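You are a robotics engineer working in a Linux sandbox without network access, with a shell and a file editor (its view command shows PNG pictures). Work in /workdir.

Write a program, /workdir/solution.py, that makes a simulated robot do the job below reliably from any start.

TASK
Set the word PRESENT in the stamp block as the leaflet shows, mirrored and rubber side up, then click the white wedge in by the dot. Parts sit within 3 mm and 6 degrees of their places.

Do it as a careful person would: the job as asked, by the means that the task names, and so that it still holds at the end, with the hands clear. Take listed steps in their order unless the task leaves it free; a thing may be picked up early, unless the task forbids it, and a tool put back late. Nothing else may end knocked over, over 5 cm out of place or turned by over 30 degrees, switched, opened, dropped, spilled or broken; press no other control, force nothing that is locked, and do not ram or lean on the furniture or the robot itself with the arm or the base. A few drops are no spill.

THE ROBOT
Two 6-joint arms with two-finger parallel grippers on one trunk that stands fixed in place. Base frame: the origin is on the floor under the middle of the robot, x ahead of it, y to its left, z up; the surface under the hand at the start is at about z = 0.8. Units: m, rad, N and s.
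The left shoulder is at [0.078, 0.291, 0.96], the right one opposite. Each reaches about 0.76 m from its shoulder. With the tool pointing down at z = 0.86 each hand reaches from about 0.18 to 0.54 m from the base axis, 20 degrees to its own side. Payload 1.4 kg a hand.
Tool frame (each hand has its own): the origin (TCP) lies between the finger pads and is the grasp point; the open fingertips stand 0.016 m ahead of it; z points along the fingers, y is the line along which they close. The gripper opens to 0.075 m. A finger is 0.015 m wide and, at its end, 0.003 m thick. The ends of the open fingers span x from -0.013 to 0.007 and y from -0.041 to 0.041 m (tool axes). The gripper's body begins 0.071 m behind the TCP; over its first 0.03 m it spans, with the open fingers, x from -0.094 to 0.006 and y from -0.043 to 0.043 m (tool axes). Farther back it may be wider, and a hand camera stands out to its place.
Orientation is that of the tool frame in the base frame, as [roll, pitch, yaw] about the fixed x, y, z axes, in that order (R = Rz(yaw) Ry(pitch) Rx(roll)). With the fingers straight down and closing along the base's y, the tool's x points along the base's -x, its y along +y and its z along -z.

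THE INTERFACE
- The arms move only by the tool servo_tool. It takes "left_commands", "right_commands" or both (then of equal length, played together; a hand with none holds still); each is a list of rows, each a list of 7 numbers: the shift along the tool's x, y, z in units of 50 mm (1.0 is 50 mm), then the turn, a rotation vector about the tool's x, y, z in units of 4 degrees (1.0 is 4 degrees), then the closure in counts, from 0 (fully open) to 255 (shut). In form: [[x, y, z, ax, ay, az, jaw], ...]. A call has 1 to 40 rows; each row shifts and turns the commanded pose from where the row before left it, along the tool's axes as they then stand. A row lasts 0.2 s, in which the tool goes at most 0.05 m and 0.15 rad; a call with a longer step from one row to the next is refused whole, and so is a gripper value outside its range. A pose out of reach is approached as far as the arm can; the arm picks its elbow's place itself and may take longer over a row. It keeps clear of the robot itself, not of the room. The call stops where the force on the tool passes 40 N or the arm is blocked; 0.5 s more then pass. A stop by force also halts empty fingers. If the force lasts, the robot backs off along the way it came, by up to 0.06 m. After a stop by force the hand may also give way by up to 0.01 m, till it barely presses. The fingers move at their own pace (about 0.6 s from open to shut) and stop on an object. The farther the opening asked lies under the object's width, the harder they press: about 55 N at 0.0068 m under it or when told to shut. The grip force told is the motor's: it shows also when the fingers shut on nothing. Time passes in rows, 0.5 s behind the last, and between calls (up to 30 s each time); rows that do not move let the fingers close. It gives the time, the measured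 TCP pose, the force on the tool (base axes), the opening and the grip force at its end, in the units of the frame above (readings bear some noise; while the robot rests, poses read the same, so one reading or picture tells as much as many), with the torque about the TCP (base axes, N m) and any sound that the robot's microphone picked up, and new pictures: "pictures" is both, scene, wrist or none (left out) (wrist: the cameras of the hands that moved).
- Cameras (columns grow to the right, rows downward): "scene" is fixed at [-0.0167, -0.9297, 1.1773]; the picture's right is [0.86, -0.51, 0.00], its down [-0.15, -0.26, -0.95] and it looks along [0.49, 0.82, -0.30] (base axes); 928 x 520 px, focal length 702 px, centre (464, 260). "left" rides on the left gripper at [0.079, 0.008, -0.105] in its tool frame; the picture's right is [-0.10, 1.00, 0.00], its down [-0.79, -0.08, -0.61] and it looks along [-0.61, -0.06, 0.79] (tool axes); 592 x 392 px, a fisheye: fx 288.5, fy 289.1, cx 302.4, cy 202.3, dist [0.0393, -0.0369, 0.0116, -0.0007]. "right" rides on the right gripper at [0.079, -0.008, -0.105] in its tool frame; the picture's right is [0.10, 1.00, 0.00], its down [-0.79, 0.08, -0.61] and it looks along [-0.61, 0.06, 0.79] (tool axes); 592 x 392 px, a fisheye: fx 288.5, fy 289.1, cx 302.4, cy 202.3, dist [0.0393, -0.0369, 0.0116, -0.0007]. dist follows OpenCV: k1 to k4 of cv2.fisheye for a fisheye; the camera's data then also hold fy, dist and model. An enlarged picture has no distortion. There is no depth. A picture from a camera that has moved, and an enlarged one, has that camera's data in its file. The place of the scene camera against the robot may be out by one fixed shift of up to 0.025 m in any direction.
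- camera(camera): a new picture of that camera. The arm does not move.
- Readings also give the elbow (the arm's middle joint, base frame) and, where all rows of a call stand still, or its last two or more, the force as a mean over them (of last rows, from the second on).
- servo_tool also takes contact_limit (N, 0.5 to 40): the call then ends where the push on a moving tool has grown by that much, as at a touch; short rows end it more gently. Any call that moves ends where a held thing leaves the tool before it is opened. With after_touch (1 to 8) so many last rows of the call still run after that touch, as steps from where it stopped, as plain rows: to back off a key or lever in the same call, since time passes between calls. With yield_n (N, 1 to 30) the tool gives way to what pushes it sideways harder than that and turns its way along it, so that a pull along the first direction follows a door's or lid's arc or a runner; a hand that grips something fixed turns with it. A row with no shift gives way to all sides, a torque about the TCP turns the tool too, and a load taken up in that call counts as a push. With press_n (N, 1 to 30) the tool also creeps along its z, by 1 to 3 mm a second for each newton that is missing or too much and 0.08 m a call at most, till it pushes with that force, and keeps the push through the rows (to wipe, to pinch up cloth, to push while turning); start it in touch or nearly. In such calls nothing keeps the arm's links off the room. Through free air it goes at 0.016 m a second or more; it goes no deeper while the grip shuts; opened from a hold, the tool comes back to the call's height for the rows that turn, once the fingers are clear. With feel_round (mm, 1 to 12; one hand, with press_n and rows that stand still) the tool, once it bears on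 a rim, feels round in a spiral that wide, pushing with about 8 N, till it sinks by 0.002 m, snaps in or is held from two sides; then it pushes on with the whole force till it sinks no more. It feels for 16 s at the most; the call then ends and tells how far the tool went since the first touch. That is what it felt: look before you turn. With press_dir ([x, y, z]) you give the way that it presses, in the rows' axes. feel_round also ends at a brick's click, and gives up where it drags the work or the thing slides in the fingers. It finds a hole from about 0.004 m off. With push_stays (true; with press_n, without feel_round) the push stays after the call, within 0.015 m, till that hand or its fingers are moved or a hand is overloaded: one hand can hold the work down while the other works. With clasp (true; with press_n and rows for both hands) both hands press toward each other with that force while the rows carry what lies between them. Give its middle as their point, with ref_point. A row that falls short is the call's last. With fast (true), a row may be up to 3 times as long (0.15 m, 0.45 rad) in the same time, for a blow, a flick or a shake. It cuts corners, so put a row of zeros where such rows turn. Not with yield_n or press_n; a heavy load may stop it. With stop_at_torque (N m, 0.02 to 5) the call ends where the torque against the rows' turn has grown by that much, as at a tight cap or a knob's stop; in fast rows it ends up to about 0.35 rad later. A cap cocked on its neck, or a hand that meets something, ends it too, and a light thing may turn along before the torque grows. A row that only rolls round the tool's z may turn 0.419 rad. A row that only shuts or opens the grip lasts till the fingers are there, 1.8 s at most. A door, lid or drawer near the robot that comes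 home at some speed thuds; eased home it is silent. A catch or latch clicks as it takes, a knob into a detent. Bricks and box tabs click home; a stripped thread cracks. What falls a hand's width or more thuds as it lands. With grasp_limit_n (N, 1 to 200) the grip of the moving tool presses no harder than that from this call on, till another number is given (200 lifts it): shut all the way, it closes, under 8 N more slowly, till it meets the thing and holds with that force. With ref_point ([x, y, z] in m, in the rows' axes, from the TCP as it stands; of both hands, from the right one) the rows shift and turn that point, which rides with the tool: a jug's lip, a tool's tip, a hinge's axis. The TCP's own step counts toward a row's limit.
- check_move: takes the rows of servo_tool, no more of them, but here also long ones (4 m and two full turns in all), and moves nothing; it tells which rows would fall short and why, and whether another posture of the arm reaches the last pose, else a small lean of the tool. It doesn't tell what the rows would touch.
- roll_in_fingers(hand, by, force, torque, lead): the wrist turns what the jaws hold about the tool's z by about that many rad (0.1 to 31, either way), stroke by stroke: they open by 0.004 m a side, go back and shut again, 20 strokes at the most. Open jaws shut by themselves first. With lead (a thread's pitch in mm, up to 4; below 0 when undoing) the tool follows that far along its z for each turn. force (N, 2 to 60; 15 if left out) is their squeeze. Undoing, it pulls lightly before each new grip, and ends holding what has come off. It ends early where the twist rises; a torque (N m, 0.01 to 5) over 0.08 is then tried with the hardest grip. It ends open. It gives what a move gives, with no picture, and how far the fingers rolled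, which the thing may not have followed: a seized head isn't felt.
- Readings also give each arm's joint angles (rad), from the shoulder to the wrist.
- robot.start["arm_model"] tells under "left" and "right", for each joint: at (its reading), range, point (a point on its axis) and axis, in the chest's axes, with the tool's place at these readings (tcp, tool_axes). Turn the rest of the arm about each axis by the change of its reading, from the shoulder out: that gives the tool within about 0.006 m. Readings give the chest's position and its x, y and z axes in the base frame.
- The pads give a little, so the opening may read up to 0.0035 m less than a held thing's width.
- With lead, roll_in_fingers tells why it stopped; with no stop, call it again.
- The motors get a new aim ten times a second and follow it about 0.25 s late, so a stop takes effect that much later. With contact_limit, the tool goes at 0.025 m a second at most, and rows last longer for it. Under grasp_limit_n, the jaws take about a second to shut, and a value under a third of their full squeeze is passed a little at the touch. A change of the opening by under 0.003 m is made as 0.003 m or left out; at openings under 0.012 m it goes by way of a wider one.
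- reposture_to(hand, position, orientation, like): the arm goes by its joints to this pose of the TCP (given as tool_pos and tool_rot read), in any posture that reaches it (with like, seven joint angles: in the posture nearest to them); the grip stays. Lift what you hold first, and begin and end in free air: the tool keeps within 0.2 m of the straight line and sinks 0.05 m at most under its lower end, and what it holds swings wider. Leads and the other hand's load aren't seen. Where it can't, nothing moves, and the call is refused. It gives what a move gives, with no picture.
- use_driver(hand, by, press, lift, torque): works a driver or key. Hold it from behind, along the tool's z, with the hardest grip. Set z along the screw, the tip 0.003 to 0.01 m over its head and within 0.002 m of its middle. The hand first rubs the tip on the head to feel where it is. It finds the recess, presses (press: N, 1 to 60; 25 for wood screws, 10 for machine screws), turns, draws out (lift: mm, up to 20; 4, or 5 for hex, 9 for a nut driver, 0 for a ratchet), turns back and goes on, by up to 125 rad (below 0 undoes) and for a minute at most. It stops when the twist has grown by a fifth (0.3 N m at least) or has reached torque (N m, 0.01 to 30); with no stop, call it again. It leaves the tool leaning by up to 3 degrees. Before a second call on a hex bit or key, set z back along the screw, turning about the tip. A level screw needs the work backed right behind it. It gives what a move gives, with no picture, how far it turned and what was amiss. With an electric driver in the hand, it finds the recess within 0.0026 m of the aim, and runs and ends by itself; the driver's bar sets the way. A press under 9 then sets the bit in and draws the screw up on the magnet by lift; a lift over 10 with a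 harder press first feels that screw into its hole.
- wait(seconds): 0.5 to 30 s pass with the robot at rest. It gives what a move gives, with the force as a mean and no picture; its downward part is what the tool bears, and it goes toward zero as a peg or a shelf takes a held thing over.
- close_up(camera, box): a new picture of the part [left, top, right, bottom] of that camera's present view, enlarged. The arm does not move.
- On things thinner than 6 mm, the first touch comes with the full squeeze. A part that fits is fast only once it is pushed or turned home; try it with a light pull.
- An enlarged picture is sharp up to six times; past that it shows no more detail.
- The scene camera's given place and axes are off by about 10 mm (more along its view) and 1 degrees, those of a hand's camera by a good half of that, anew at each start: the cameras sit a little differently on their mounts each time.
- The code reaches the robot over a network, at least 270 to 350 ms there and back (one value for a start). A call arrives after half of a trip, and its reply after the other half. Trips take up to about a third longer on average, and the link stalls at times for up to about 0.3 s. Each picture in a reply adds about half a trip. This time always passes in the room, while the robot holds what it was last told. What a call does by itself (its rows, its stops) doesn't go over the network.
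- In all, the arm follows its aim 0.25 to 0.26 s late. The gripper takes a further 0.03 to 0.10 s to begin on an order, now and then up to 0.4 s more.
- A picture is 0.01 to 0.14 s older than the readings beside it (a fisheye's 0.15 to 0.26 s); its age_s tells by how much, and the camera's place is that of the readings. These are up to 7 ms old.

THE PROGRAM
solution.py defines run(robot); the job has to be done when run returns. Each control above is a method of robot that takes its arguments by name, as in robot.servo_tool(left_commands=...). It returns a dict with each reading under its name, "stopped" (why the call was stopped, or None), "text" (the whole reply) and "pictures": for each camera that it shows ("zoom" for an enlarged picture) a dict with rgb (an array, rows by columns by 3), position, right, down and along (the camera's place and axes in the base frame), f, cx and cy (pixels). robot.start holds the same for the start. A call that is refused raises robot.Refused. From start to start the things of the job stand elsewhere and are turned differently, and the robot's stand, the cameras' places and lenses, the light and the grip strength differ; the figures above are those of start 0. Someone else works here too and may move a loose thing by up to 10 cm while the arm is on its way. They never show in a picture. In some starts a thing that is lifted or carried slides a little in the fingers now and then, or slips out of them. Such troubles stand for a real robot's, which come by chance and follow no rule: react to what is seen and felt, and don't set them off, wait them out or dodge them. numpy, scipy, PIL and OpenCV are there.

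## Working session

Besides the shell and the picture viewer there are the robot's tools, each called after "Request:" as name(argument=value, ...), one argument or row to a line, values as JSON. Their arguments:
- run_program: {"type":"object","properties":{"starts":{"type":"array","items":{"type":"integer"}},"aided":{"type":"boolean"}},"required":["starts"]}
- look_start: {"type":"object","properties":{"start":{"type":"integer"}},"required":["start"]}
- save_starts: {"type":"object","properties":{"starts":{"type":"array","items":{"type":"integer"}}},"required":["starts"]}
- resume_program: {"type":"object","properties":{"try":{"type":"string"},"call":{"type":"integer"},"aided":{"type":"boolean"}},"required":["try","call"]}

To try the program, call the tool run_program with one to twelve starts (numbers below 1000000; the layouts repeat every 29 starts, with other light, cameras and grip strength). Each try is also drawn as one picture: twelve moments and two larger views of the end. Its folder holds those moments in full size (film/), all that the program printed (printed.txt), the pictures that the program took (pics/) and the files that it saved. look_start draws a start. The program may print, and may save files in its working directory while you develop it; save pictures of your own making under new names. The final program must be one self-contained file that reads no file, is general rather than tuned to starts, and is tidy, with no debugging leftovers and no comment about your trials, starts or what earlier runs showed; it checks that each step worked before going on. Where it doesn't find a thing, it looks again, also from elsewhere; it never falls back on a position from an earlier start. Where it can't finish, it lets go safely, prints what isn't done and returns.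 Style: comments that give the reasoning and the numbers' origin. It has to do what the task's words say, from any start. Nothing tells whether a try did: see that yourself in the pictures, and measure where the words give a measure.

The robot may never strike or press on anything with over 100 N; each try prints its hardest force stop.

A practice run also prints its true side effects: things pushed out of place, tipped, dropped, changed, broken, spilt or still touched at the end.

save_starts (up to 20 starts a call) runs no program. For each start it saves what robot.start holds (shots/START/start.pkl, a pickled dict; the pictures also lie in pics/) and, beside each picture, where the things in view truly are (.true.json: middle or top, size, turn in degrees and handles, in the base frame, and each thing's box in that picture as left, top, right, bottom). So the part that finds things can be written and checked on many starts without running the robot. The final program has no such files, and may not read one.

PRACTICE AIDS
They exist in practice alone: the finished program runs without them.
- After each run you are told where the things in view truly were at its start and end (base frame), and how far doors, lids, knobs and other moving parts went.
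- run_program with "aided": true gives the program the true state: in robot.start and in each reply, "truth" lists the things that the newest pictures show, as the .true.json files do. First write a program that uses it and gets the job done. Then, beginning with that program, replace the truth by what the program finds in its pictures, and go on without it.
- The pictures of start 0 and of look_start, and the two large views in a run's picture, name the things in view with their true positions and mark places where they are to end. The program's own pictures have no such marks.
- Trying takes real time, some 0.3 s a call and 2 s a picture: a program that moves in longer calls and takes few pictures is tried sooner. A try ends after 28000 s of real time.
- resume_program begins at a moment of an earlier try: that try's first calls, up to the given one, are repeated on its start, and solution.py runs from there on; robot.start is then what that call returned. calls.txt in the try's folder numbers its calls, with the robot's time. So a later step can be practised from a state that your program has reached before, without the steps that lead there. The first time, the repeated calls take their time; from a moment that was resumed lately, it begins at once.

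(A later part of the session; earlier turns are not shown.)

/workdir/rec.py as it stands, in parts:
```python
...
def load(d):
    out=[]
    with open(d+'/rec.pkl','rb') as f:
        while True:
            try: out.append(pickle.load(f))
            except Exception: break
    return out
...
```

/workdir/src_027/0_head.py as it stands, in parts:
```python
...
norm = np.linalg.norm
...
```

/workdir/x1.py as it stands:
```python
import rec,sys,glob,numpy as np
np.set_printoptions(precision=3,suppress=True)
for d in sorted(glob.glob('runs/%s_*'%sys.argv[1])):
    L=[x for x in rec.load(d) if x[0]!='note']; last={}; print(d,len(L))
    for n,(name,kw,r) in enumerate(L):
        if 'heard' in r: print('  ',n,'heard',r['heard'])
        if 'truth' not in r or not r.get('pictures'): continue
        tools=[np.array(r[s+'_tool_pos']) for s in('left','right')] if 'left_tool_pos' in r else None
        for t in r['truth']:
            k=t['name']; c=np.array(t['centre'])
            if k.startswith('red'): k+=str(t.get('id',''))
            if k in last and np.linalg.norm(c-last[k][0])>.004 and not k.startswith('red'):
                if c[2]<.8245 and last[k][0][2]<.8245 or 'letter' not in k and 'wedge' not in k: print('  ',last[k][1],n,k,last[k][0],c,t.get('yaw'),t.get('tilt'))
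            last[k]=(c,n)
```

```bash
cd /workdir; sed -n 400,720p src/9_job.py
```

```text
        side = 2 * part.half[np.abs(held[1, :3]).argmax()]
        if not (side if plan.square else 2 * part.half.min()) - 0.0045 < hand.opening < plan.width + 0.002:
            raise Setback(f"the grip on the {part.name} missed")
        if plan.square or hand.opening < side + 0.001:
            held = flattened(held, np.array([0, 1, 0]))
        hand.load, part.pose = (part, held), None
        hand.rise(0.03, self.room())
        self.check_load(just_gripped=True)
        part.tried.clear()
        return plan

    def release(self):
        """Notes that the held part now lies below the hand."""
        (part, held), self.hand.load = self.hand.load, None
        part.pose, part.detail = part.settled(flattened(self.hand.tool @ held)), 0
        return part

    def let_go(self):
        """Opens the fingers a little and draws them up."""
        hand = self.hand
        room = self.room(self.release() if hand.load else None)
        hand.set_jaw(hand.opening + 0.012)
        hand.rise(0.035, room)

    def carry(self, T):
        hand = self.hand
        hand.travel(hand.solve(T @ inv(hand.load[1])), self.room())

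    def put_down(self, T):
        hand = self.hand
        self.carry(pose(p=0.022 * UP) @ T)
        tool = T @ inv(hand.load[1])               # a slip in the fingers must not turn the hand
        self.check_load()
        part, held = hand.load
        tool = part.settled(tool @ held) @ inv(held)
        self.check_room(tool, load=hand.load)
        hand.straight(tool, free=False)
        hand.settle(tool, (0.005, 0.005, 0.002), free=False)
        self.let_go()

    def recover(self):
        """Frees the hand: what it still holds goes down where there is room."""
        hand = self.hand
        for attempt in range(6):
            try:
                if hand.load and hand.is_empty():
                    self.release().lost = True
                if not hand.load:
                    # Above the parts it is free already, and higher up it might meet the leaflet.
                    tip = apply(hand.tool, TIP[:1])[0]
                    return self.let_go() if tip[2] < ground(tip) + 0.032 else None
                hand.rise(0.025, self.room())
                self.check_load()
                (part, held), room = hand.load, self.room()
                tips = Rotation.from_rotvec(np.outer(rad([0, 90, -90]), hand.tool[:3, 1])).as_matrix()
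                faces = np.array([flattened(pose(R) @ hand.tool @ held)[:3, :3] for R in tips])
                R = (rot(2, rad(np.arange(0, 360, 15)))[:, None] @ faces).reshape(-1, 1, 3, 3)
                poses = part.settled(pose(R, free_places(room)).reshape(-1, 4, 4))
                costs = hand.strain(poses @ inv(held), room, hand.opening + 0.01) + poses[:, 2, 2] * -0.5
                return self.put_down(poses[np.argsort(costs)[3 * attempt]])
            except Setback:
                log("RECOVER")
                continue
        if hand.load:                              # no better place can be reached: straight down
            part, held = hand.load
            hand.straight(part.settled(hand.tool @ held) @ inv(held), free=False)
        self.let_go()

    # ----- The slot

    def place_of(self, part):
        """The y of a part's middle in the finished row."""
        widths = [2 * other.half[0] for other in self.word[:self.word.index(part)]]
        return SLOT_Y - sum(widths) - part.half[0]

    def entry_of(self, part):
        """The y at which a part comes down: a little short of the row, but a stamp within the slot."""
        end = min([SLOT_Y] + [other.pose[1, 3] - other.half[0] for other in self.stamps if other.seated])
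        return max(end - part.half[0] - INSERT_GAP, (end - SLOT_Y) / 2 if part.colour else -np.inf)

    def stands_in_row(self, part, T):
        """Whether the part at T stands in the slot the right way round, and at most 9 mm short, so
        that the next can push it home. Until it clicks, the wedge stands up to 3 mm high."""
        x, y, z = T[:3, 3]
        turned = min(difference(part, T, pose(goal[:3, :3], T[:3, 3])) for goal in slot_poses(part, 0))
        return (turned < 0.003 and abs(x) < 0.003 and -0.009 < y - self.place_of(part) < 0.005
                and z - part.half[2] < SLOT_Z + 0.0043)

    def seat(self, part):
        """Notes that the part is in the row, and has pushed the earlier ones along."""
        part.seated, part.lost = True, False
        short = np.clip(self.place_of(part) - part.pose[1, 3] - 0.002, 0, None)
        for other in self.stamps[:self.word.index(part) + 1]:
            y = max(self.place_of(other) - short, -1 if other is part else other.pose[1, 3])
            other.pose = pose(rot(2, -np.pi / 2), (0, y, SLOT_Z + other.half[2]))

    def insert(self, goal):
        """Brings the held part down at goal, pushes it up to the row and leaves it in the slot."""
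        hand, part = self.hand, self.hand.load[0]
        entry, place, depth = goal[1, 3], self.place_of(part), INSERT_DEPTH
        aside = np.zeros(3)

        def foot():
            return apply(hand.tool @ hand.load[1], [-part.half[2] * UP])[0]

        def move_foot(y, z, free=False):
            hand.straight(pose(goal[:3, :3], aside + (0, y, z + part.half[2])) @ inv(hand.load[1]), 0.006, free)

        def check():
            if not self.check_load():
                raise Setback(f"the {part.name} cannot be made out in the fingers")
            self.check_room(goal @ inv(hand.load[1]))

        def slide():
            aside[1] = 0
            for push in (0.004, 0.007, 0.01):
                move_foot(place + push, -depth)
                log("slid", push, "lag %.1f z %.1f" % ((place + push - foot()[1]) * 1e3, foot()[2] * 1e3), hand.reply[hand.side + "_force"])
                if foot()[1] < place + push - 0.003 or foot()[2] > -0.0025:    # it has met the row, or risen out
                    break
            return foot()[2] < -0.004

        self.carry(pose(p=(INSERT_DEPTH + 0.024) * UP) @ goal)
        check()
        self.row_in_doubt = True
        move_foot(entry, 0.019, free=True)         # lined up while still above the row's letters
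        move_foot(entry, 0.005, free=True)
        log("beside", ((foot() - (0, entry, 0)) * 1e3).round(1), hand.reply[hand.side + "_force"])
        if foot()[2] > 0.011:
            raise Setback(f"the {part.name} has come down on something")
        if part is self.wedge:
            # The slot has just 1.2 mm to spare for it, so from over the rim it first closes up the row.
            move_foot(place + 0.002, 0.004)
            log("closed", ((foot() - (0, place, 0)) * 1e3).round(1), hand.reply[hand.side + "_force"])
            entry = place - 0.0006
        # The slot's play and the foot's chamfer take in about 1.2 mm of error, and the arm scatters
        # by nearly as much. So it tries lightly, and lifts off again if the part stops on the rim.
        for attempt in range(10):
            if attempt % 3 == 0:
                check()
            move_foot(entry, -depth)
            if foot()[2] < -0.0025:
                check()
            log("down", ((foot() - (0, entry, 0)) * 1e3).round(1), (aside * 1e3).round(1), np.degrees(untwist(hand.tool @ hand.load[1] @ inv(goal))[3:]).round(1), hand.reply[hand.side + "_force"])
            if foot()[2] >= -0.0025:
                aside[:2] = (aside - 0.35 * (foot() - (0, entry, 0)))[:2].clip(-0.0025, 0.0025)
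            elif part is self.wedge or slide():
                break
            else:                                  # in some postures the arm ends its moves high
                depth = min(depth + 0.003, 0.013)
            move_foot(entry, max(foot()[2], 0) + 0.005, free=bool(part.colour))
        else:
            raise Setback(f"the {part.name} does not go into the slot")
        y = min(foot()[1], place)
        self.let_go()
        part.pose, part.detail = pose(goal[:3, :3], (0, y, SLOT_Z + part.half[2])), np.inf
        for either in self.hands:                  # a push on the block may slide the board a little
            either.covariance += 0.0015 ** 2 * SLIDE

    def check_seat(self, part, view):
        """Whether a close-up from that view shows the part standing in the row as it was put."""
        zoom, solids = self.hand.enlarge(view, part.pose[:3, 3], 0.07), self.solids(part)
        starts = [pose(p=(0, shift, 0)) @ part.pose for shift in (0, -0.003, 0.003, -0.006, 0.006)]
        prior = firmness((0.001, 0.01, 0.0005 if part.colour else 0.003, 0.01, 0.01, 0.03))
        poses = [fit_part(zoom, part, start, lambda _: start, prior, solids) for start in starts]
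        # The expected pose gets a head start. The wedge needs more, as the slot hides its foot and
        # the little that shows suits other poses nearly as well.
        found = ranked((merit(zoom, part, T, solids) + (0.02 if part.colour else 0.08), T) for T in poses)
        score, T = ranked(found + locate(zoom, part, found[0][1][:3, 3], 10, solids))[0]
        log("seat", part.name, "%.2f expected %.2f" % (score, found[0][0]), self.stands_in_row(part, T), describe(T, part), show(zoom, part, T))
        if score < SURE or not self.stands_in_row(part, T):
            return False
        part.pose = T
        return True

    def look_over(self):
        """The parts of the row that none of up to three looks at it shows in their places."""
        doubtful, views = [part for part in self.word if part.seated], []
        while doubtful and len(views) < 3:
            middle = np.array([0, np.mean([self.place_of(part) for part in doubtful]), 0])
            self.go_and_see(middle, 0.19, seen_from=[view.eye for view in views])
            views.append(self.look())
            if views[-1].placed:
                doubtful = [part for part in doubtful if not self.check_seat(part, views[-1])]
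        if doubtful and not any(view.placed for view in views):
            raise Setback("the block is no longer where it was")
        return doubtful

    # ----- The steps

    def advance(self, part):
        """Brings the part one grasp nearer to its place in the row."""
        plan = self.pick(part)
        cost, direct, T = plan.destination(self.hand.load[1], self.room())
        log("destination", "%.2f" % cost, direct, describe(T), "tilt %.0f" % tilt_of((T @ inv(self.hand.load[1]))[:3, :3]))
        if not np.isfinite(cost):
            raise Setback(f"the {part.name} sits badly in the fingers")
        if direct:
            self.insert(T)
            if self.check_seat(part, self.look()):
                self.seat(part)
                self.row_in_doubt = part is self.wedge             # the full row is looked over anyway
        else:
            self.put_down(T)

    def take_out(self, part):
        """Lays a part from the block back on the board, where all of it can be seen."""
        part.seated = False
        self.inspect(part)
        if part.on_block:
            self.row_in_doubt = True
            self.pick(part)
            self.recover()

    def press_wedge(self):
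        """Presses on the wedge with the shut fingertips until it clicks."""
        # The fingertips lie across the slot, to keep off the taller stamp beside the wedge. Leaning
        # by 15 degrees, they press with their front edge, and that stands right under the wrist.
        wedge, tip = self.wedge, np.array([0.006, 0, 0.016])
        yaws, tilts, _ = grid(np.arange(-30, 31, 10), np.arange(5, 41, 5), [0]).T
        R = attitude(yaws, tilts)
        top = np.array([0, self.place_of(wedge) - 0.001, SLOT_Z + 2 * wedge.half[2]])
        tools = pose(R, top - R @ tip)
        costs = np.array([hand.strain(tools, self.room(wedge, hand), 0.0) + 0.7 * (hand is not self.hand)
                          + np.abs(yaws) / 30 + np.abs(tilts - 15) / 15 + repeats(wedge.tried, hand, R, 12)
                          for hand in self.hands])
        if not np.isfinite(costs.min()):
            raise Setback("no hand reaches the wedge's top")
        which, best = np.unravel_index(costs.argmin(), costs.shape)
        hand, tool = self.hands[which], tools[best]
        wedge.tried.append((hand, R[best]))
        log("press", costs.min(), hand.side, yaws[best], tilts[best])
        self.use(hand)
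        hand.jaw, self.row_in_doubt = 0.0, True
        hand.travel(hand.solve(pose(p=0.028 * UP) @ tool), self.room())
        self.look()
        for _ in range(3):                         # until the tips have come down on its middle
            hand.straight(pose(p=0.012 * UP) @ tool)
            self.look()
            hand.straight(tool, 0.006, free=False)
            miss = apply(hand.tool, [tip])[0] - top
            log("landed", miss * 1e3, hand.reply[hand.side + "_force"])
            if (np.abs(miss[:2]) < (0.003, 0.002)).all():
                break
        # Push fits take up to 30 N, of which the touch gives about 4. Rocking frees a wedge that sticks.
        rocking = 2 * np.array([(0, 0, 0), (1, 0, 0), (0, -1, 0), (-1, 0, 0), (0, 1, 0), (0, 0, 0)])
        for force in (15, 26):
            if not hand.clicked:
                hand.push(tip, rocking - force * UP)
                log("pressed", force, (apply(hand.tool, [tip])[0] - top) * 1e3, hand.reply[hand.side + "_force"], hand.reply.get("heard"))
        hand.straight(pose(p=0.03 * UP) @ tool)
        if not hand.clicked:
            raise Setback("the wedge did not click")

    def go_on(self):
        """Takes the next step, in the leaflet's order, and tells whether the wedge has clicked."""
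        if self.clicked:
            return True
        if self.row_in_doubt:
            for part in self.look_over():
                part.seated = False
            self.row_in_doubt = False
        part = next((part for part in self.word if not part.seated), None)
        if part is None:
            self.press_wedge()
            return True
        self.inspect(part)
        # If it is amiss, it and all after it come off the block, starting at the row's open end.
        amiss = [other for other in self.word[self.word.index(part):] if other.on_block]
        if self.stands_in_row(part, part.pose):
            self.seat(part)
        elif amiss:
            self.take_out(amiss[-1])
        else:
            self.advance(part)
        return False

    def persist(self, step, patience):
        """Repeats a step until it tells that it is through. A setback counts as four steps."""
        trouble = "it did not come out right"
        while patience > 0:
            patience -= 1
            try:
                if step():
                    return
            except (Setback, ValueError, IndexError) as setback:   # the latter from a fit with no data
                log("SETBACK", setback)
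                trouble, patience = setback, patience - 3
                self.recover()
        raise Setback(trouble)


def run(robot):
    job = Job(robot)
    try:
        job.survey()
        with suppress(Setback):                    # what it misses is sought again when its turn comes
            job.persist(job.look_round, 12)
        job.persist(job.go_on, 120)
        doubts = [f"The last look is unclear on the {part.name}." for part in job.look_over()]
        print("PRESENT is set, and the wedge has clicked in.", *doubts)
    except Setback as setback:
        missing = [stamp.name for stamp in job.stamps if not stamp.seated] + ["wedge"] * (not job.clicked)
        print(f"Not done: {setback}. Not in place: {', '.join(missing) or 'nothing that is known'}.")
    try:
        if job.leaflet is not None:
            job.hand.travel(job.hand.home, job.room())
    except Setback as setback:
        print(f"The hand stays where it is: {setback}.")
```

```bash
cd /workdir; cat j1.py; cat > j6.py <<'E'
import rec,sys,numpy as np
np.set_printoptions(precision=3,suppress=True,linewidth=160)
L=[x for x in rec.load('runs/'+sys.argv[1]) if x[0]!='note']
for n in range(int(sys.argv[2]),int(sys.argv[3])+1):
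    name,kw,r=L[n]
    print(n,name,{k:(len(v) if 'commands' in k else v) for k,v in kw.items()})
    for k,v in kw.items():
        if 'commands' in k and len(sys.argv)>4: print(np.array(v)[:int(sys.argv[4])])
    if name in('servo_tool','reposture_to'):
        for s in('left','right'):
            if s+'_commands' in kw or kw.get('hand')==s:
                print('   ',r['t'],np.array(r[s+'_tool_pos']),np.array(r[s+'_joint angles']),r[s+'_force'],r[s+'_elbow'])
        print('   ',r['text'][:200].split('\n')[0])
E
python3 j6.py 028_start383 274 282 6
```

```text
import sys,rec,devlog,numpy as np,importlib
sol=importlib.import_module(sys.argv[2]); a,b=int(sys.argv[3]),int(sys.argv[4])
devlog.QUIET[0]=True
R=rec.Replay('runs/'+sys.argv[1],b)
send=sol.Hand.send
def s(self,commands,**o):
    try: return send(self,commands,**o)
    finally:
        if R.n>=a:
            print(R.n,'cmd',np.round(commands[-1],3),'got',self.joints.round(3),'pos cmd',sol.fk(self.side,commands[-1])[:3,3].round(3),self.reading[:3,3].round(3))
            if R.n==b:
                for q in commands: print('   ',q.round(3),sol.fk(self.side,q)[:3,3].round(3))
sol.Hand.send=s
try: sol.run(R)
except R.End as e: print(e)
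274 servo_tool {'right_commands': 2}
[[ -0.021  -0.002   0.109   0.012  -0.012  -0.004 255.   ]
 [  0.      0.      0.      0.      0.      0.    255.   ]]
    478.2 [ 0.557 -0.081  0.859] [ 0.363  1.089  0.     0.654  1.168  1.175 -1.131] [1.5, 0.1, 3.4] [0.297, -0.2099, 1.082]
    t: 478.2
275 servo_tool {'right_commands': 2}
[[  0.   0.   0.   0.   0.   0. 144.]
 [  0.   0.   0.   0.   0.   0. 144.]]
    479.7 [ 0.558 -0.08   0.859] [ 0.365  1.093  0.     0.646  1.169  1.175 -1.131] [-1.6, -1.3, -0.1] [0.2979, -0.2091, 1.082]
    t: 479.7
276 servo_tool {'right_commands': 7}
[[  0.022  -0.039  -0.148  -0.012  -0.024  -0.05  144.   ]
 [  0.023  -0.034  -0.148  -0.012  -0.025  -0.05  144.   ]
 [ -0.024   0.     -0.162  -0.057  -0.057   0.01  144.   ]
 [ -0.035  -0.004  -0.18   -0.032  -0.067  -0.001 144.   ]
 [ -0.015  -0.005  -0.091  -0.008  -0.016  -0.    144.   ]
 [ -0.013  -0.001  -0.091  -0.008  -0.016  -0.    144.   ]]
    481.9 [ 0.583 -0.084  0.906] [ 0.342  1.115  0.     0.433  1.253  1.171 -1.159] [-8.8, -2.5, -1.8] [0.3019, -0.214, 1.0762]
    t: 481.9
277 camera {'camera': 'right'}
278 close_up {'camera': 'right', 'box': [288, 71, 396, 179]}
279 servo_tool {'right_commands': 31}
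[[ 0.001  0.116 -0.007  0.023  0.055  1.798  0.   ]
 [ 0.002  0.115 -0.006  0.029  0.052  1.798  0.   ]
 [ 0.003  0.114 -0.006  0.036  0.048  1.798  0.   ]
 [ 0.004  0.113 -0.006  0.041  0.043  1.798  0.   ]
 [ 0.005  0.112 -0.005  0.046  0.037  1.798  0.   ]
 [ 0.005  0.111 -0.005  0.051  0.031  1.798  0.   ]]
    485.4 [ 0.569 -0.089  0.864] [ 0.34   1.148  0.     0.524  1.223  1.171 -1.108] [3.0, 1.1, 0.3] [0.3061, -0.2131, 1.0682]
    t: 485.4
280 servo_tool {'right_commands': 2}
[[ 0.  0.  0.  0.  0.  0. 24.]
 [ 0.  0.  0.  0.  0.  0. 24.]]
    486.9 [ 0.564 -0.091  0.867] [ 0.34   1.138  0.     0.524  1.251  1.171 -1.108] [6.7, 1.7, 0.3] [0.3049, -0.2129, 1.0711]
    t: 486.9
281 servo_tool {'right_commands': 3}
[[ 0.022  0.078 -0.061 -0.284  0.112  0.124 24.   ]
 [ 0.025  0.086 -0.062 -0.284  0.111  0.125 24.   ]
 [ 0.     0.     0.     0.     0.     0.    24.   ]]
    488.3 [ 0.574 -0.088  0.889] [ 0.339  1.134  0.     0.456  1.264  1.169 -1.108] [-9.4, -2.5, -2.5] [0.305, -0.2139, 1.071]
    t: 488.3
282 reposture_to {'hand': 'right', 'position': [0.5597875444726321, -0.0937573508528532, 0.8665854709391442], 'like': [0.339, 1.134, 0.0, 0.456, 1.264, 1.169, -1.108], 'orientation': [-3.139513745865424, 0.4449870054906331, -1.6521148114416886]}
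    489.4 [ 0.565 -0.091  0.86 ] [ 0.34   1.169  0.     0.49   1.264  1.169 -1.108] [-21.3, -6.2, -5.4] [0.308, -0.2118, 1.0628]
    t: 489.4
```

```bash
cd /workdir; python3 x1.py 028
```

```text
runs/028_start151 492
   85 89 blue letter stamp [ 0.613 -0.271  0.821] [ 0.591 -0.267  0.821] -150.0 3
   89 90 blue letter stamp [ 0.591 -0.267  0.821] [ 0.597 -0.267  0.821] -150.0 2
   90 92 yellow letter stamp [0.47  0.001 0.821] [0.451 0.011 0.82 ] -131.0 90
   90 92 locking wedge [ 0.572 -0.212  0.816] [ 0.566 -0.202  0.816] -38.0 90
   313 316 yellow letter stamp [0.451 0.011 0.82 ] [0.437 0.01  0.82 ] -125.0 90
   396 401 teal letter stamp [0.44  0.007 0.824] [0.443 0.002 0.821] 150.0 0
   476 heard snap
runs/028_start354 482
   36 41 teal letter stamp [0.507 0.099 0.821] [0.575 0.055 0.821] 179.0 0
   469 heard snap
runs/028_start378 368
   355 heard snap
runs/028_start383 419
   95 97 yellow letter stamp [0.47  0.001 0.821] [0.507 0.045 0.821] -130.0 0
   406 heard snap
runs/028_start384 418
   405 heard snap
runs/028_start386 393
   380 heard snap
runs/028_start394 373
   26 28 orange letter stamp [ 0.475 -0.175  0.821] [ 0.429 -0.259  0.821] 139.0 0
   360 heard snap
runs/028_start399 409
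   396 heard snap
runs/028_start400 454
   441 heard snap
runs/028_start403 481
   464 heard snap
runs/028_start413 537
   444 447 teal letter stamp [0.444 0.011 0.821] [ 0.457 -0.055  0.821] 151.0 0
   524 heard snap
runs/028_start429 460
   94 96 green letter stamp [ 0.43  -0.238  0.821] [ 0.508 -0.252  0.821] 1.0 0
   447 heard snap
```

```bash
cd /workdir; awk '{n=substr($1,2)+0} n>=60&&n<=110' runs/028_start151/log.txt | grep -v "  place" | cut -c1-190; python3 j6.py 028_start151 76 93
```

```text
[60 109]   follow [ 1. -4.  2.  6. -2. -1.] [-0. -3.  0.  0.  1.  0.] True True
[61 111]   follow [-0. -4. -2.  2.  1. -1.] [-0. -2.  0. -0.  1.  1.] True True
[61 111] beside [0.4 0.3 7.5] [0.9, -0.2, 1.5]
[63 111] load T 0.83 [ 0. -0. -0.] 3.0 (0.5 53.2 19.6) yaw -90 tilt 0 ERR [-0.5 -0.8  1.6] dyaw 0 ttilt 1 
[64 114]   follow [ 0.  3. -7.  6. -0.  1.] [-0. -2.  0. -1.  1.  1.] False True
[65 114]   adopt R 0.68 (-85.8 60.7 -12.1) yaw -129 tilt 0 ERR [-0.8 -0.3 -0.1] dyaw 1 ttilt 0
[66 114] load T 0.83 [ 0.  0. -0.] 3.0 (-0.3 53.2 5.4) yaw -90 tilt 0 ERR [-0.3  0.2  1.4] dyaw 0 ttilt 2 
[66 114] down [-0.3  0.6 -6.6] [0. 0. 0.] [0.1 0.1 0. ] [0.3, 0.5, 0.9]
[67 117]   follow [-4.  5. -8. 17. -2. -2.] [-0. -2.  0. -1.  1.  1.] False True
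[67 117] slid 0.004 lag 2.7 z -8.2 [-6.6, -3.6, 0.2]
[68 118]   follow [-7.  1. -7. 19. -6. -4.] [-0. -2.  0. -1.  1.  1.] False True
[68 118] slid 0.007 lag 5.1 z -7.8 [1.2, -2.3, 1.5]
[70 122]   follow [ -0.  10. -10.  10.  -3.   0.] [-0. -2.  0. -1.  1.  1.] True True
[72 122] seat T 0.94 expected 0.94 True (0.5 59.0 3.2) yaw -90 tilt 0 ERR [-0.5 -1.   1.2] dyaw 0 ttilt 0 
[73 132]   follow [-2.  5.  6.  4.  2. -3.] [-0. -3.  2. -2.  1.  1.] True True
[75 132] inspect N right 0.88 rival 0.71 (59.7 -216.0 -11.8) yaw 30 tilt 0 ERR [ 1.7 -5.   0.2] dyaw -179 ttilt 0 
[76 137]   follow [-1.  5.  6. -4.  5. -7.] [ 0. -4.  1. -3.  1.  1.] True True
[78 137] inspect N right 0.73 rival 0.54 (57.6 -211.8 -11.4) yaw 29 tilt 4 ERR [-0.4 -0.8  0.6] dyaw -180 ttilt 0 
[78 137] plan N 2.75 right [1. 0. 0.] tilt 29 [-0.13  -0.073 30.   ]
[79 146]   follow [  2.   4. -20.  16.  -5.   3.] [ 0. -5.  0. -2.  0.  2.] True True
[81 146] check N 0.84 2.1 (59.2 -212.3 -11.5) yaw 29 tilt 2 ERR [ 1.2 -1.3  0.5] dyaw -180 ttilt 0 
[82 149]   follow [  1. -31.  18. -25.  -4.   2.] [-0. -5.  2. -4.  1.  2.] True True
[83 151]   follow [-0. 12. -8. -2.  1. -3.] [-0. -3.  0. -2.  1.  1.] True True
[85 151] check N 0.69 2.1 (60.5 -213.4 -12.4) yaw 30 tilt 1 ERR [ 2.5 -2.4 -0.4] dyaw -179 ttilt 0 
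[85 151]   settle [-0.5  0.7 -2.7]
[86 154]   follow [-0. -2.  8. -4. -0.  1.] [-0. -5.  1. -2.  1.  2.] True True
[86 154]   settle [-0.8 -0.2 -1.4]
[87 156] grip N 19.8 of 21.0 58.2
[88 158]   follow [  1. -27.  75. -70.  -3.   0.] [-0. -5. -0. -1.  1.  1.] True True
[90 158] load N 0.82 [-1.7  0.3 -0.2] 14.0 (61.4 -204.9 13.5) yaw 30 tilt 2 ERR [19.4  2.1 25.5] dyaw 180 ttilt 2 
[90 158] destination 2.66 False (-110.0 120.0 -12.0) yaw 150 tilt 0 tilt 26
[91 165]   follow [  1.  11.  42. -14.  30.  16.] [-0. -2. -2.  1.  2.  1.] True True
[92 165]   adopt L 0.79 (-91.7 0.3 -12.1) yaw -95 tilt 0 ERR [ 0.3  0.3 -0.1] dyaw 0 ttilt 0
[93 165] load N 0.81 [ 0.  -0.1  0.1] 9.0 (-121.4 113.9 -7.9) yaw 150 tilt 4 ERR [-0.4  0.9  0.1] dyaw 180 ttilt 3 
[94 169]   follow [ -0. -13.  27.   6.  21.  10.] [-1. -4. -5.  3. -1. -1.] False True
[94 169]   settle [-9.3 -3.  -2.2]
[95 170]   follow [ -0. -13.  29.  -7.  21.  10.] [-1. -4. -5.  3. -1. -1.] False True
[95 170]   settle [-7.4 -1.2 -2.1]
[96 171]   follow [ -0. -11.  27.  -6.  23.  10.] [-1. -4. -5.  3. -1. -1.] False True
[98 175]   follow [ -2.  10.  38. -13.  16.   1.] [-1. -4. -5.  3. -1. -1.] True True
[99 178]   follow [  0. -22.  82. -31.  32.   3.] [-0. -6. -7.  5. -3. -1.] True True
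[100 178]   adopt N 0.64 (-118.8 119.6 -12.1) yaw -33 tilt 0 ERR [ 1.2  0.6 -0.1] dyaw 1 ttilt 0
[101 178] inspect N right 0.87 rival 0.61 (-118.4 119.8 -12.3) yaw 146 tilt 0 ERR [ 1.6  0.8 -0.3] dyaw 180 ttilt 0 
[101 178] plan N 0.69 right [0. 1. 0.] tilt -35 [ 0.029  0.043 30.   ]
[102 188]   follow [  7.  -7.  55. -19.  31.   4.] [-0. -3. -9.  7. -5. -1.] True True
[104 188] check N 0.92 2.1 (-120.0 119.5 -12.1) yaw 147 tilt 0 ERR [-0.  -0.5 -0.1] dyaw -180 ttilt 0 
[105 190]   follow [  7. -13.  45.  -4.  28.   9.] [ -1.  -2. -11.  10.  -7.  -2.] True True
[106 192]   follow [  3. -10.  43. -15.  16.   2.] [ -2.  -0. -14.  10. -10.  -3.] True True
[107 192]   adopt E 0.81 (-10.9 198.3 -12.1) yaw 56 tilt 0 ERR [ 2.1  0.3 -0.1] dyaw -1 ttilt 0
[108 192] check N 0.94 0.7 (-119.8 119.2 -11.6) yaw 148 tilt 0 ERR [0.2 0.2 0.4] dyaw -180 ttilt 0 
[108 192]   settle [-7.  -1.7 -6.8]
[109 196]   follow [ 7. -1. 27. -9. 15.  2.] [ -3.   1. -16.  12. -12.  -4.] True True
[109 196]   settle [-6.5 -1.3 -7.8]
[110 197]   follow [ 5.  0. 33.  2. 15.  3.] [ -4.   1. -18.  14. -14.  -4.] True True
76 servo_tool {'right_commands': 7}
    137.0 [ 0.576 -0.214  0.882] [ 0.419  0.92   0.     1.115  0.963  2.187 -1.665] [4.2, 1.5, 0.3] [0.27, -0.2059, 1.1201]
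    t: 137.0
77 camera {'camera': 'right'}
78 close_up {'camera': 'right', 'box': [248, 40, 356, 148]}
79 servo_tool {'right_commands': 28}
    146.1 [ 0.613 -0.259  0.877] [0.147 1.089 0.    0.599 1.183 2.047 1.197] [-6.0, -2.3, -0.7] [0.3109, -0.2631, 1.0819]
    t: 146.1
80 camera {'camera': 'right'}
81 close_up {'camera': 'right', 'box': [257, 83, 357, 183]}
82 servo_tool {'right_commands': 2}
    148.7 [ 0.623 -0.262  0.883] [0.131 1.141 0.    0.473 1.225 2.021 1.192] [-8.5, -1.6, -1.1] [0.3181, -0.2662, 1.07]
    t: 148.7
83 servo_tool {'right_commands': 9}
    151.4 [ 0.619 -0.262  0.844] [0.129 1.152 0.    0.6   1.129 2.018 1.187] [-0.7, -0.2, 0.0] [0.3189, -0.266, 1.0669]
    t: 151.4
84 camera {'camera': 'right'}
85 close_up {'camera': 'right', 'box': [245, 121, 359, 235]}
86 servo_tool {'right_commands': 2}
    153.9 [ 0.619 -0.264  0.845] [0.126 1.152 0.    0.595 1.134 2.009 1.18 ] [0.0, -0.1, 0.3] [0.3191, -0.2671, 1.0671]
    t: 153.9
87 servo_tool {'right_commands': 2}
    155.5 [ 0.62  -0.263  0.848] [0.126 1.162 0.    0.565 1.15  2.007 1.178] [-5.1, -1.0, 1.3] [0.3199, -0.2671, 1.0651]
    t: 155.5
88 servo_tool {'right_commands': 6}
    157.6 [ 0.619 -0.253  0.872] [0.145 1.155 0.    0.483 1.23  2.012 1.199] [-35.6, -6.4, -2.3] [0.3189, -0.262, 1.066]
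    t: 157.6
89 camera {'camera': 'right'}
90 close_up {'camera': 'right', 'box': [247, 115, 359, 227]}
91 servo_tool {'right_commands': 22}
    165.2 [0.425 0.063 0.854] [ 0.754  0.759  0.     1.307  0.613  1.428 -0.206] [5.3, 4.0, 0.0] [0.207, -0.1617, 1.152]
    t: 165.2
92 camera {'camera': 'right'}
93 close_up {'camera': 'right', 'box': [247, 118, 359, 230]}
```

```bash
cd /workdir; cat > j7.py <<'E'
import re,glob,sys,numpy as np
np.set_printoptions(precision=1,suppress=True,linewidth=160)
E=[]
for d in sorted(glob.glob('runs/02[4-8]_*')):
    big=[]
    for l in open(d+'/log.txt'):
        m=re.match(r'\[(\d+) \d+\]\s+follow \[(.*?)\] \[(.*?)\] (\w+) (\w+)',l)
        if m:
            e=np.array(m[2].split(),float); s=np.array(m[3].split(),float)
            if m[4]=='True' and m[5]=='True':
                E.append(e)
                if np.abs(e).max()>30: big.append((int(m[1]),e.astype(int).tolist()))
    if big: print(d,len(big),big[:4],'sag',s)
E=np.abs(E); print(len(E)); print(np.percentile(E,[50,90,99,99.7],axis=0))
E
python3 j7.py
```

```text
runs/024_start123 6 [(34, [3, 0, 48, -20, -2, 6]), (175, [0, 0, -3, -41, 8, 3]), (188, [-3, 26, -44, 27, 5, -2]), (238, [-2, 38, -9, 4, 4, -3])] sag [ 1. -2.  1. -1. -4.  2.]
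runs/024_start128 2 [(28, [2, 32, -73, 22, -6, 4]), (149, [3, 18, -42, 11, -8, 1])] sag [-3. -4.  8. -8.  0. -5.]
runs/024_start132 3 [(315, [-2, 11, -33, 24, 4, -1]), (327, [2, 12, -31, 19, -2, 0]), (384, [1, 17, -43, 25, 3, 0])] sag [ 2. -5.  6. -7. -0.  4.]
runs/024_start133 5 [(262, [-3, 32, -62, 37, 6, 1]), (265, [-1, 12, -40, 22, -1, -5]), (272, [0, 15, -32, 16, -5, -4]), (296, [1, 58, -146, 78, -4, -1])] sag [ -0. -11.   6.  -3.   1.   0.]
runs/024_start134 3 [(129, [-1, 13, -32, 21, -2, 4]), (202, [1, -13, 35, -25, 6, -1]), (319, [-2, -22, 44, -28, -1, 1])] sag [ 2. -6. -1.  1. -2.  2.]
runs/024_start135 3 [(372, [2, 11, -31, 15, 2, 3]), (420, [2, 13, -42, 22, 3, 4]), (495, [1, 22, -52, 26, 1, 0])] sag [ -3. -11.  20.  -9.  -5.   6.]
runs/024_start137 28 [(118, [9, 10, -19, 19, -10, -40]), (127, [10, -20, 38, -38, -12, -22]), (146, [7, -18, 54, -36, 0, -2]), (153, [34, -35, 33, 9, -9, 25])] sag [ 2. -2. -1. -0. -2.  3.]
runs/024_start139 5 [(77, [-2, 9, 34, -12, -2, -3]), (139, [-2, 14, -40, 24, 3, -3]), (243, [-1, 15, -34, 20, 2, -2]), (291, [-1, 10, -38, 23, 8, -2])] sag [-1. -0.  4. -1. -0. -2.]
runs/024_start151 12 [(246, [1, 17, -38, 23, 1, 4]), (248, [1, 3, -1, -74, 1, 1]), (375, [0, 2, -35, 17, 3, -2]), (491, [-2, 1, 0, -67, 4, -2])] sag [-2. -9.  1.  5.  2. -6.]
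runs/025_start138 1 [(54, [1, 2, 31, -13, -2, 6])] sag [ 1. -1. -6.  3. -3.  2.]
runs/025_start140 7 [(41, [1, -10, 33, -15, 1, 4]), (44, [-1, -7, 37, -18, -1, 0]), (226, [1, -15, 36, -24, 0, -4]), (342, [-1, 14, -31, 20, 1, 3])] sag [ -5.   6. -21.  10.   0.  -5.]
runs/025_start142 3 [(189, [1, -22, 39, -18, 6, -1]), (267, [-3, -12, 38, -27, 2, 0]), (298, [-2, 18, -43, 28, 2, 3])] sag [-3. -4. -1. -1. -1. -0.]
runs/025_start144 1 [(299, [1, 15, -39, 11, -1, 3])] sag [ -2.  -1. -12.   7.   0.  -2.]
runs/025_start145 3 [(173, [-2, 0, 31, -13, 0, -3]), (248, [-1, 6, -33, 25, 1, 3]), (476, [-1, 23, -53, 36, 3, 4])] sag [-0. -6.  4. -6.  0. -3.]
runs/025_start146 3 [(38, [0, -8, 31, -19, 0, 3]), (65, [3, -25, 43, -23, 2, 1]), (68, [0, 3, -41, 24, 7, 6])] sag [-1. -5. -2.  1. -2. -2.]
runs/025_start147 1 [(25, [-1, 22, -43, 29, 2, -5])] sag [ 0. -1. -6.  6.  0. -0.]
runs/025_start151 14 [(117, [0, -1, 33, -24, -4, 0]), (241, [2, -16, 39, -33, 0, 0]), (318, [-1, 18, -40, 4, 1, -8]), (349, [-1, -7, 45, -150, 1, -2])] sag [ -1.   6. -19.  16.  -1.   5.]
runs/025_start152 1 [(237, [-3, 20, -50, 21, 0, -1])] sag [ 2. -2.  4. -8. -4.  4.]
runs/025_start168 6 [(58, [1, 6, -33, 24, 1, -5]), (74, [5, 10, -64, 34, -2, 3]), (139, [1, 15, -39, 22, 2, -2]), (254, [1, 14, -39, 27, 6, 0])] sag [-0. -2. -3. -3. -2. -0.]
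runs/026_start319 19 [(157, [6, 12, -33, 16, -4, 3]), (190, [0, 23, -58, 21, 0, -6]), (194, [0, 17, -34, 18, 0, -1]), (214, [1, 10, -41, 14, -1, -1])] sag [ -0.   3. -15.   9.  -1.   0.]
runs/026_start320 2 [(62, [-2, 17, -46, 28, -7, -3]), (75, [-1, 15, -46, 28, -1, 1])] sag [  5. -12.  11.  -8.  -4.   6.]
runs/026_start321 1 [(200, [1, 10, -35, 17, 4, 3])] sag [ 2. -6. -2. -0. -4.  6.]
runs/026_start325 3 [(203, [-1, 40, -49, 22, 4, 1]), (236, [-1, 5, 34, -18, 0, 1]), (280, [-1, -27, 43, -22, -5, -3])] sag [-1. -8.  1.  2. -0. -0.]
runs/026_start326 5 [(53, [-1, 36, -76, 25, 4, 2]), (267, [2, 15, -38, 21, -1, 2]), (280, [2, -24, 46, -29, 0, 0]), (337, [0, 24, -42, 5, -1, 4])] sag [-1. -4.  3. -1.  3.  1.]
runs/026_start327 2 [(326, [0, 21, -42, 23, -1, -3]), (329, [-2, 26, -63, 38, 2, -2])] sag [-4. -1.  1. -5. -1. -2.]
runs/026_start330 1 [(308, [0, -15, 44, -23, -2, -1])] sag [ 3. -4. -7.  5. -2.  2.]
runs/026_start336 3 [(240, [-3, 34, -60, 37, 4, 0]), (246, [-2, 20, -43, 19, 5, -1]), (368, [-2, 52, -109, 58, 5, -3])] sag [ -1.  -8.  11. -13.   1.  -2.]
runs/026_start342 5 [(56, [2, 23, -50, 31, -2, -3]), (60, [-1, 2, -31, 20, -1, 0]), (88, [3, 12, -35, 28, -4, 3]), (101, [-1, 22, -42, 24, -2, 0])] sag [ -4.  -9.  11. -11.  -0.  -1.]
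runs/026_start345 1 [(291, [1, 15, -33, 14, 1, -1])] sag [ 2. -8.  8. -9.  2.  2.]
runs/027_start348 3 [(94, [-1, 24, -41, 26, -1, 4]), (271, [0, 43, -70, 43, 3, 1]), (368, [0, 12, -35, 24, -5, 7])] sag [ 2.  5. -9.  1. -1. -3.]
runs/027_start349 2 [(40, [-1, 26, -65, 44, -1, 0]), (223, [1, 13, -31, 16, 0, 5])] sag [ 3.  2. -4. -4. -1.  2.]
runs/027_start350 4 [(67, [0, -20, 37, -22, 0, 0]), (130, [0, 16, -37, 19, -1, -4]), (145, [-1, 14, -38, 17, 3, -2]), (395, [-3, -7, 37, -33, 1, -6])] sag [ 2.  0. -5.  1. -3.  3.]
runs/027_start352 1 [(119, [0, 18, -31, 21, -3, -6])] sag [-2.  1. -5.  2.  0. -2.]
runs/027_start354 14 [(25, [0, -20, 45, -40, -3, -3]), (91, [0, -19, 43, -16, -5, 1]), (94, [-1, -22, 25, -81, 1, -1]), (101, [3, -5, 19, -99, -2, 4])] sag [-4. -9. 12. -7.  3. -4.]
runs/027_start355 1 [(54, [-1, 21, -43, 30, 4, -3])] sag [  2.   9. -30.  17.  -1.   1.]
runs/027_start356 2 [(21, [2, 26, -45, 23, -4, 4]), (101, [0, -16, 34, -22, -1, -2])] sag [ 0.  3. -9.  3. -1. -1.]
runs/027_start359 2 [(131, [-1, -13, 31, -12, 1, -1]), (383, [1, -19, 35, -22, 0, -5])] sag [  3.   0. -11.   2.  -3.   3.]
runs/028_start151 27 [(82, [1, -31, 18, -25, -4, 2]), (88, [1, -27, 75, -70, -3, 0]), (91, [1, 11, 42, -14, 30, 16]), (98, [-2, 10, 38, -13, 16, 1])] sag [  2. -10. -58.  17. -12.   3.]
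runs/028_start354 1 [(337, [1, 10, -33, 3, 0, 1])] sag [ 1.  1. -9.  3.  2. -1.]
runs/028_start378 1 [(235, [0, -7, 32, -20, -2, 1])] sag [ 0. -4.  5. -2. -2. -0.]
runs/028_start383 3 [(84, [0, -16, 34, -14, -1, 1]), (276, [0, -10, -6, -99, 0, -3]), (407, [-1, -32, 67, -22, 1, 0])] sag [  1.   1. -11.   9.  -1.   0.]
runs/028_start384 3 [(36, [0, -22, 40, -27, -6, 5]), (218, [1, -22, 38, -33, -1, -1]), (303, [0, -22, 37, -28, 4, 5])] sag [  0.  11. -26.  22.   0.   1.]
runs/028_start386 2 [(98, [0, -17, 32, -24, 5, -4]), (108, [2, -24, 45, -25, 0, -1])] sag [ 1.  1. -4.  1.  0. -1.]
runs/028_start394 1 [(295, [2, 12, -32, 22, -4, 0])] sag [ -0. -12.  16. -11.   1.   4.]
runs/028_start399 1 [(54, [0, 0, 36, -8, -4, 2])] sag [ 0. -1. -3.  5. -3.  0.]
runs/028_start400 1 [(40, [-1, 17, -35, 20, 2, -1])] sag [  1.   0. -12.   9.  -1.  -3.]
runs/028_start403 2 [(264, [0, 13, -32, 13, -5, 1]), (281, [2, 24, -52, 23, -4, 0])] sag [-1. -4. -1.  6.  1.  1.]
runs/028_start413 8 [(36, [-2, -24, 38, -21, -6, 2]), (39, [0, 16, -38, 26, 1, 4]), (49, [0, 23, -49, 25, -3, 0]), (230, [3, -19, 31, -23, -5, 2])] sag [-4.  2. -1.  4.  4. -6.]
runs/028_start429 1 [(247, [-2, 16, -31, 9, -1, 5])] sag [-0. -0.  1. -1.  4. -5.]
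9121
[[ 1.   4.   5.   4.   2.   2. ]
 [ 3.  11.  17.  12.   5.   5. ]
 [ 7.  22.  42.  27.   9.  10. ]
 [10.  30.6 60.  43.6 16.  13. ]]
```

```bash
cd /workdir; cat src/0_head.py; cat > j8.py <<'E'
import re,glob,sys,numpy as np
np.set_printoptions(precision=1,suppress=True,linewidth=160)
E=[]
for d in sorted(glob.glob('runs/02[4-8]_*')):
    big=[]
    for l in open(d+'/log.txt'):
        m=re.match(r'\[(\d+) \d+\]\s+follow \[(.*?)\] \[(.*?)\] (\w+) (\w+)',l)
        if m:
            e=np.array(m[2].split(),float); s=np.array(m[3].split(),float)
            if m[4]=='True' and m[5]=='True':
                o=np.linalg.norm([e[1:4].sum(),e[4],e[5]]); E.append(o)
                if o>32: big.append((int(m[1]),int(o)))
    if big: print(d,len(big),big[:12])
E=np.abs(E); print(len(E)); print(np.percentile(E,[50,90,95,99,99.7],axis=0))
E
python3 j8.py
```

```text
"""Set PRESENT in the stamp block, mirrored and rubber side up, and click the wedge in.

The arms' readings are off by millimetres and degrees, so all fine work is judged in the hand
cameras. Each picture is fitted to the block and its board, which tells where that hand truly is.
Parts are found by colour and outline. A part that lies on its side, or that no hand can bring to
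the slot the right way round, is first set down elsewhere on the board and taken anew.

Unless a comment says otherwise, places are in metres in the block's frame: origin in the middle
of its top, x away from the robot, y along the slot away from the dot, z up. A pose is a 4 x 4
matrix, and most helpers also take stacks of them.
"""
from contextlib import suppress
from functools import cached_property
from itertools import product

import cv2
import numpy as np
from scipy import sparse
from scipy.spatial import ConvexHull
from scipy.spatial.transform import Rotation

rad = np.radians
norm = np.linalg.norm
UP = np.array([0.0, 0.0, 1.0])


# ---------------------------------------------------------------------------------------------
# Geometry
# ---------------------------------------------------------------------------------------------

def rot(axis, angle):
    """Rotation about the x, y or z axis (0, 1, 2)."""
    angle = np.asarray(angle, float)
    i, j = (axis + 1) % 3, (axis + 2) % 3
    R = np.zeros(angle.shape + (3, 3))
    R[..., axis, axis] = 1
    R[..., i, i] = R[..., j, j] = np.cos(angle)
    R[..., j, i], R[..., i, j] = np.sin(angle), -np.sin(angle)
    return R


def pose(R=np.eye(3), p=(0, 0, 0)):
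    R, p = np.asarray(R, float), np.asarray(p, float)
    T = np.zeros(np.broadcast_shapes(R.shape[:-2], p.shape[:-1]) + (4, 4))
    T[..., :3, :3], T[..., :3, 3], T[..., 3, 3] = R, p, 1
    return T


def inv(T):
    R = np.swapaxes(T[..., :3, :3], -1, -2)
    return pose(R, -(R @ T[..., :3, 3:])[..., 0])


def apply(T, points):
    return np.asarray(points) @ np.swapaxes(T[..., :3, :3], -1, -2) + T[..., None, :3, 3]


def twist(v):
    """The pose of a shift and a rotation vector, given as six numbers."""
    v = np.array(v, float)
    return pose(Rotation.from_rotvec(v[..., 3:]).as_matrix(), v[..., :3])


def untwist(T):
    return np.concatenate([T[..., :3, 3], Rotation.from_matrix(T[..., :3, :3]).as_rotvec()], -1)


def unit(v):
    return v / (norm(v, axis=-1, keepdims=True) + 1e-12)


def ramp(value, low, high):
    """0 at low, 1 at high."""
    return np.clip((value - low) / (high - low), 0, 1)


def grid(xs, ys, zs):
    return np.stack(np.meshgrid(xs, ys, zs, indexing="ij"), -1).reshape(-1, 3).astype(float)


def rectangle(half_x, half_y, z, x=0.0):
    """Corners of a level rectangle, anticlockwise from above."""
    return np.array([[x + a * half_x, b * half_y, z] for a, b in ((-1, -1), (1, -1), (1, 1), (-1, 1))])


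def segment(a, b, step):
    """Evenly spaced points on an edge, each with the edge's direction: rows of six numbers."""
    a, b = np.asarray(a, float), np.asarray(b, float)
    n = max(1, round(norm(b - a) / step))
    return np.hstack([a + (np.arange(n)[:, None] + 0.5) / n * (b - a), np.tile(unit(b - a), (n, 1))])


def outline(corners, step):
    return np.vstack([segment(a, b, step) for a, b in zip(corners, np.roll(corners, -1, 0))])


def solid(corners):
    """The planes (outward normal, offset) that bound the convex hull of the corners."""
    planes = ConvexHull(corners).equations
    return planes[np.unique(planes.round(5) + 0.0, axis=0, return_index=True)[1]]


def hidden(eye, points, solids, skin=-2e-4):
    """Which points the solids, thickened by skin, hide from the eye (or each from its own eye)."""
    result = np.zeros(len(points), bool)
    for planes in solids:
        a = eye @ planes[:, :3].T + planes[:, 3] - skin
        b = points @ planes[:, :3].T + planes[:, 3] - skin
        t = a / np.where(np.abs(a - b) < 1e-12, -1e-12, a - b)
        result |= np.where(a > b, t, 0).max(1) < np.where(a > b, 1, t).min(1).clip(None, 1)
    return result


def carried(T, solids):
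    return [planes @ inv(T) for planes in solids]
runs/024_start123 2 [(175, 44), (238, 33)]
runs/024_start137 5 [(118, 42), (127, 32), (210, 35), (292, 37), (362, 41)]
runs/024_start151 9 [(241, 33), (248, 72), (258, 39), (491, 66), (518, 44), (796, 112), (1011, 91), (1014, 152), (1038, 41)]
runs/025_start151 3 [(349, 112), (363, 122), (392, 103)]
runs/025_start152 1 [(465, 32)]
runs/026_start321 1 [(477, 33)]
runs/026_start327 1 [(51, 41)]
runs/027_start354 5 [(94, 78), (101, 85), (149, 92), (152, 48), (352, 33)]
runs/027_start358 1 [(433, 32)]
runs/028_start151 19 [(82, 38), (91, 51), (98, 38), (99, 43), (102, 42), (105, 40), (110, 38), (112, 37), (120, 34), (121, 46), (276, 37), (311, 89)]
runs/028_start354 2 [(325, 37), (470, 33)]
runs/028_start383 1 [(276, 115)]
runs/028_start413 1 [(526, 32)]
9121
[ 6.2 13.5 16.5 25.7 41.7]
```

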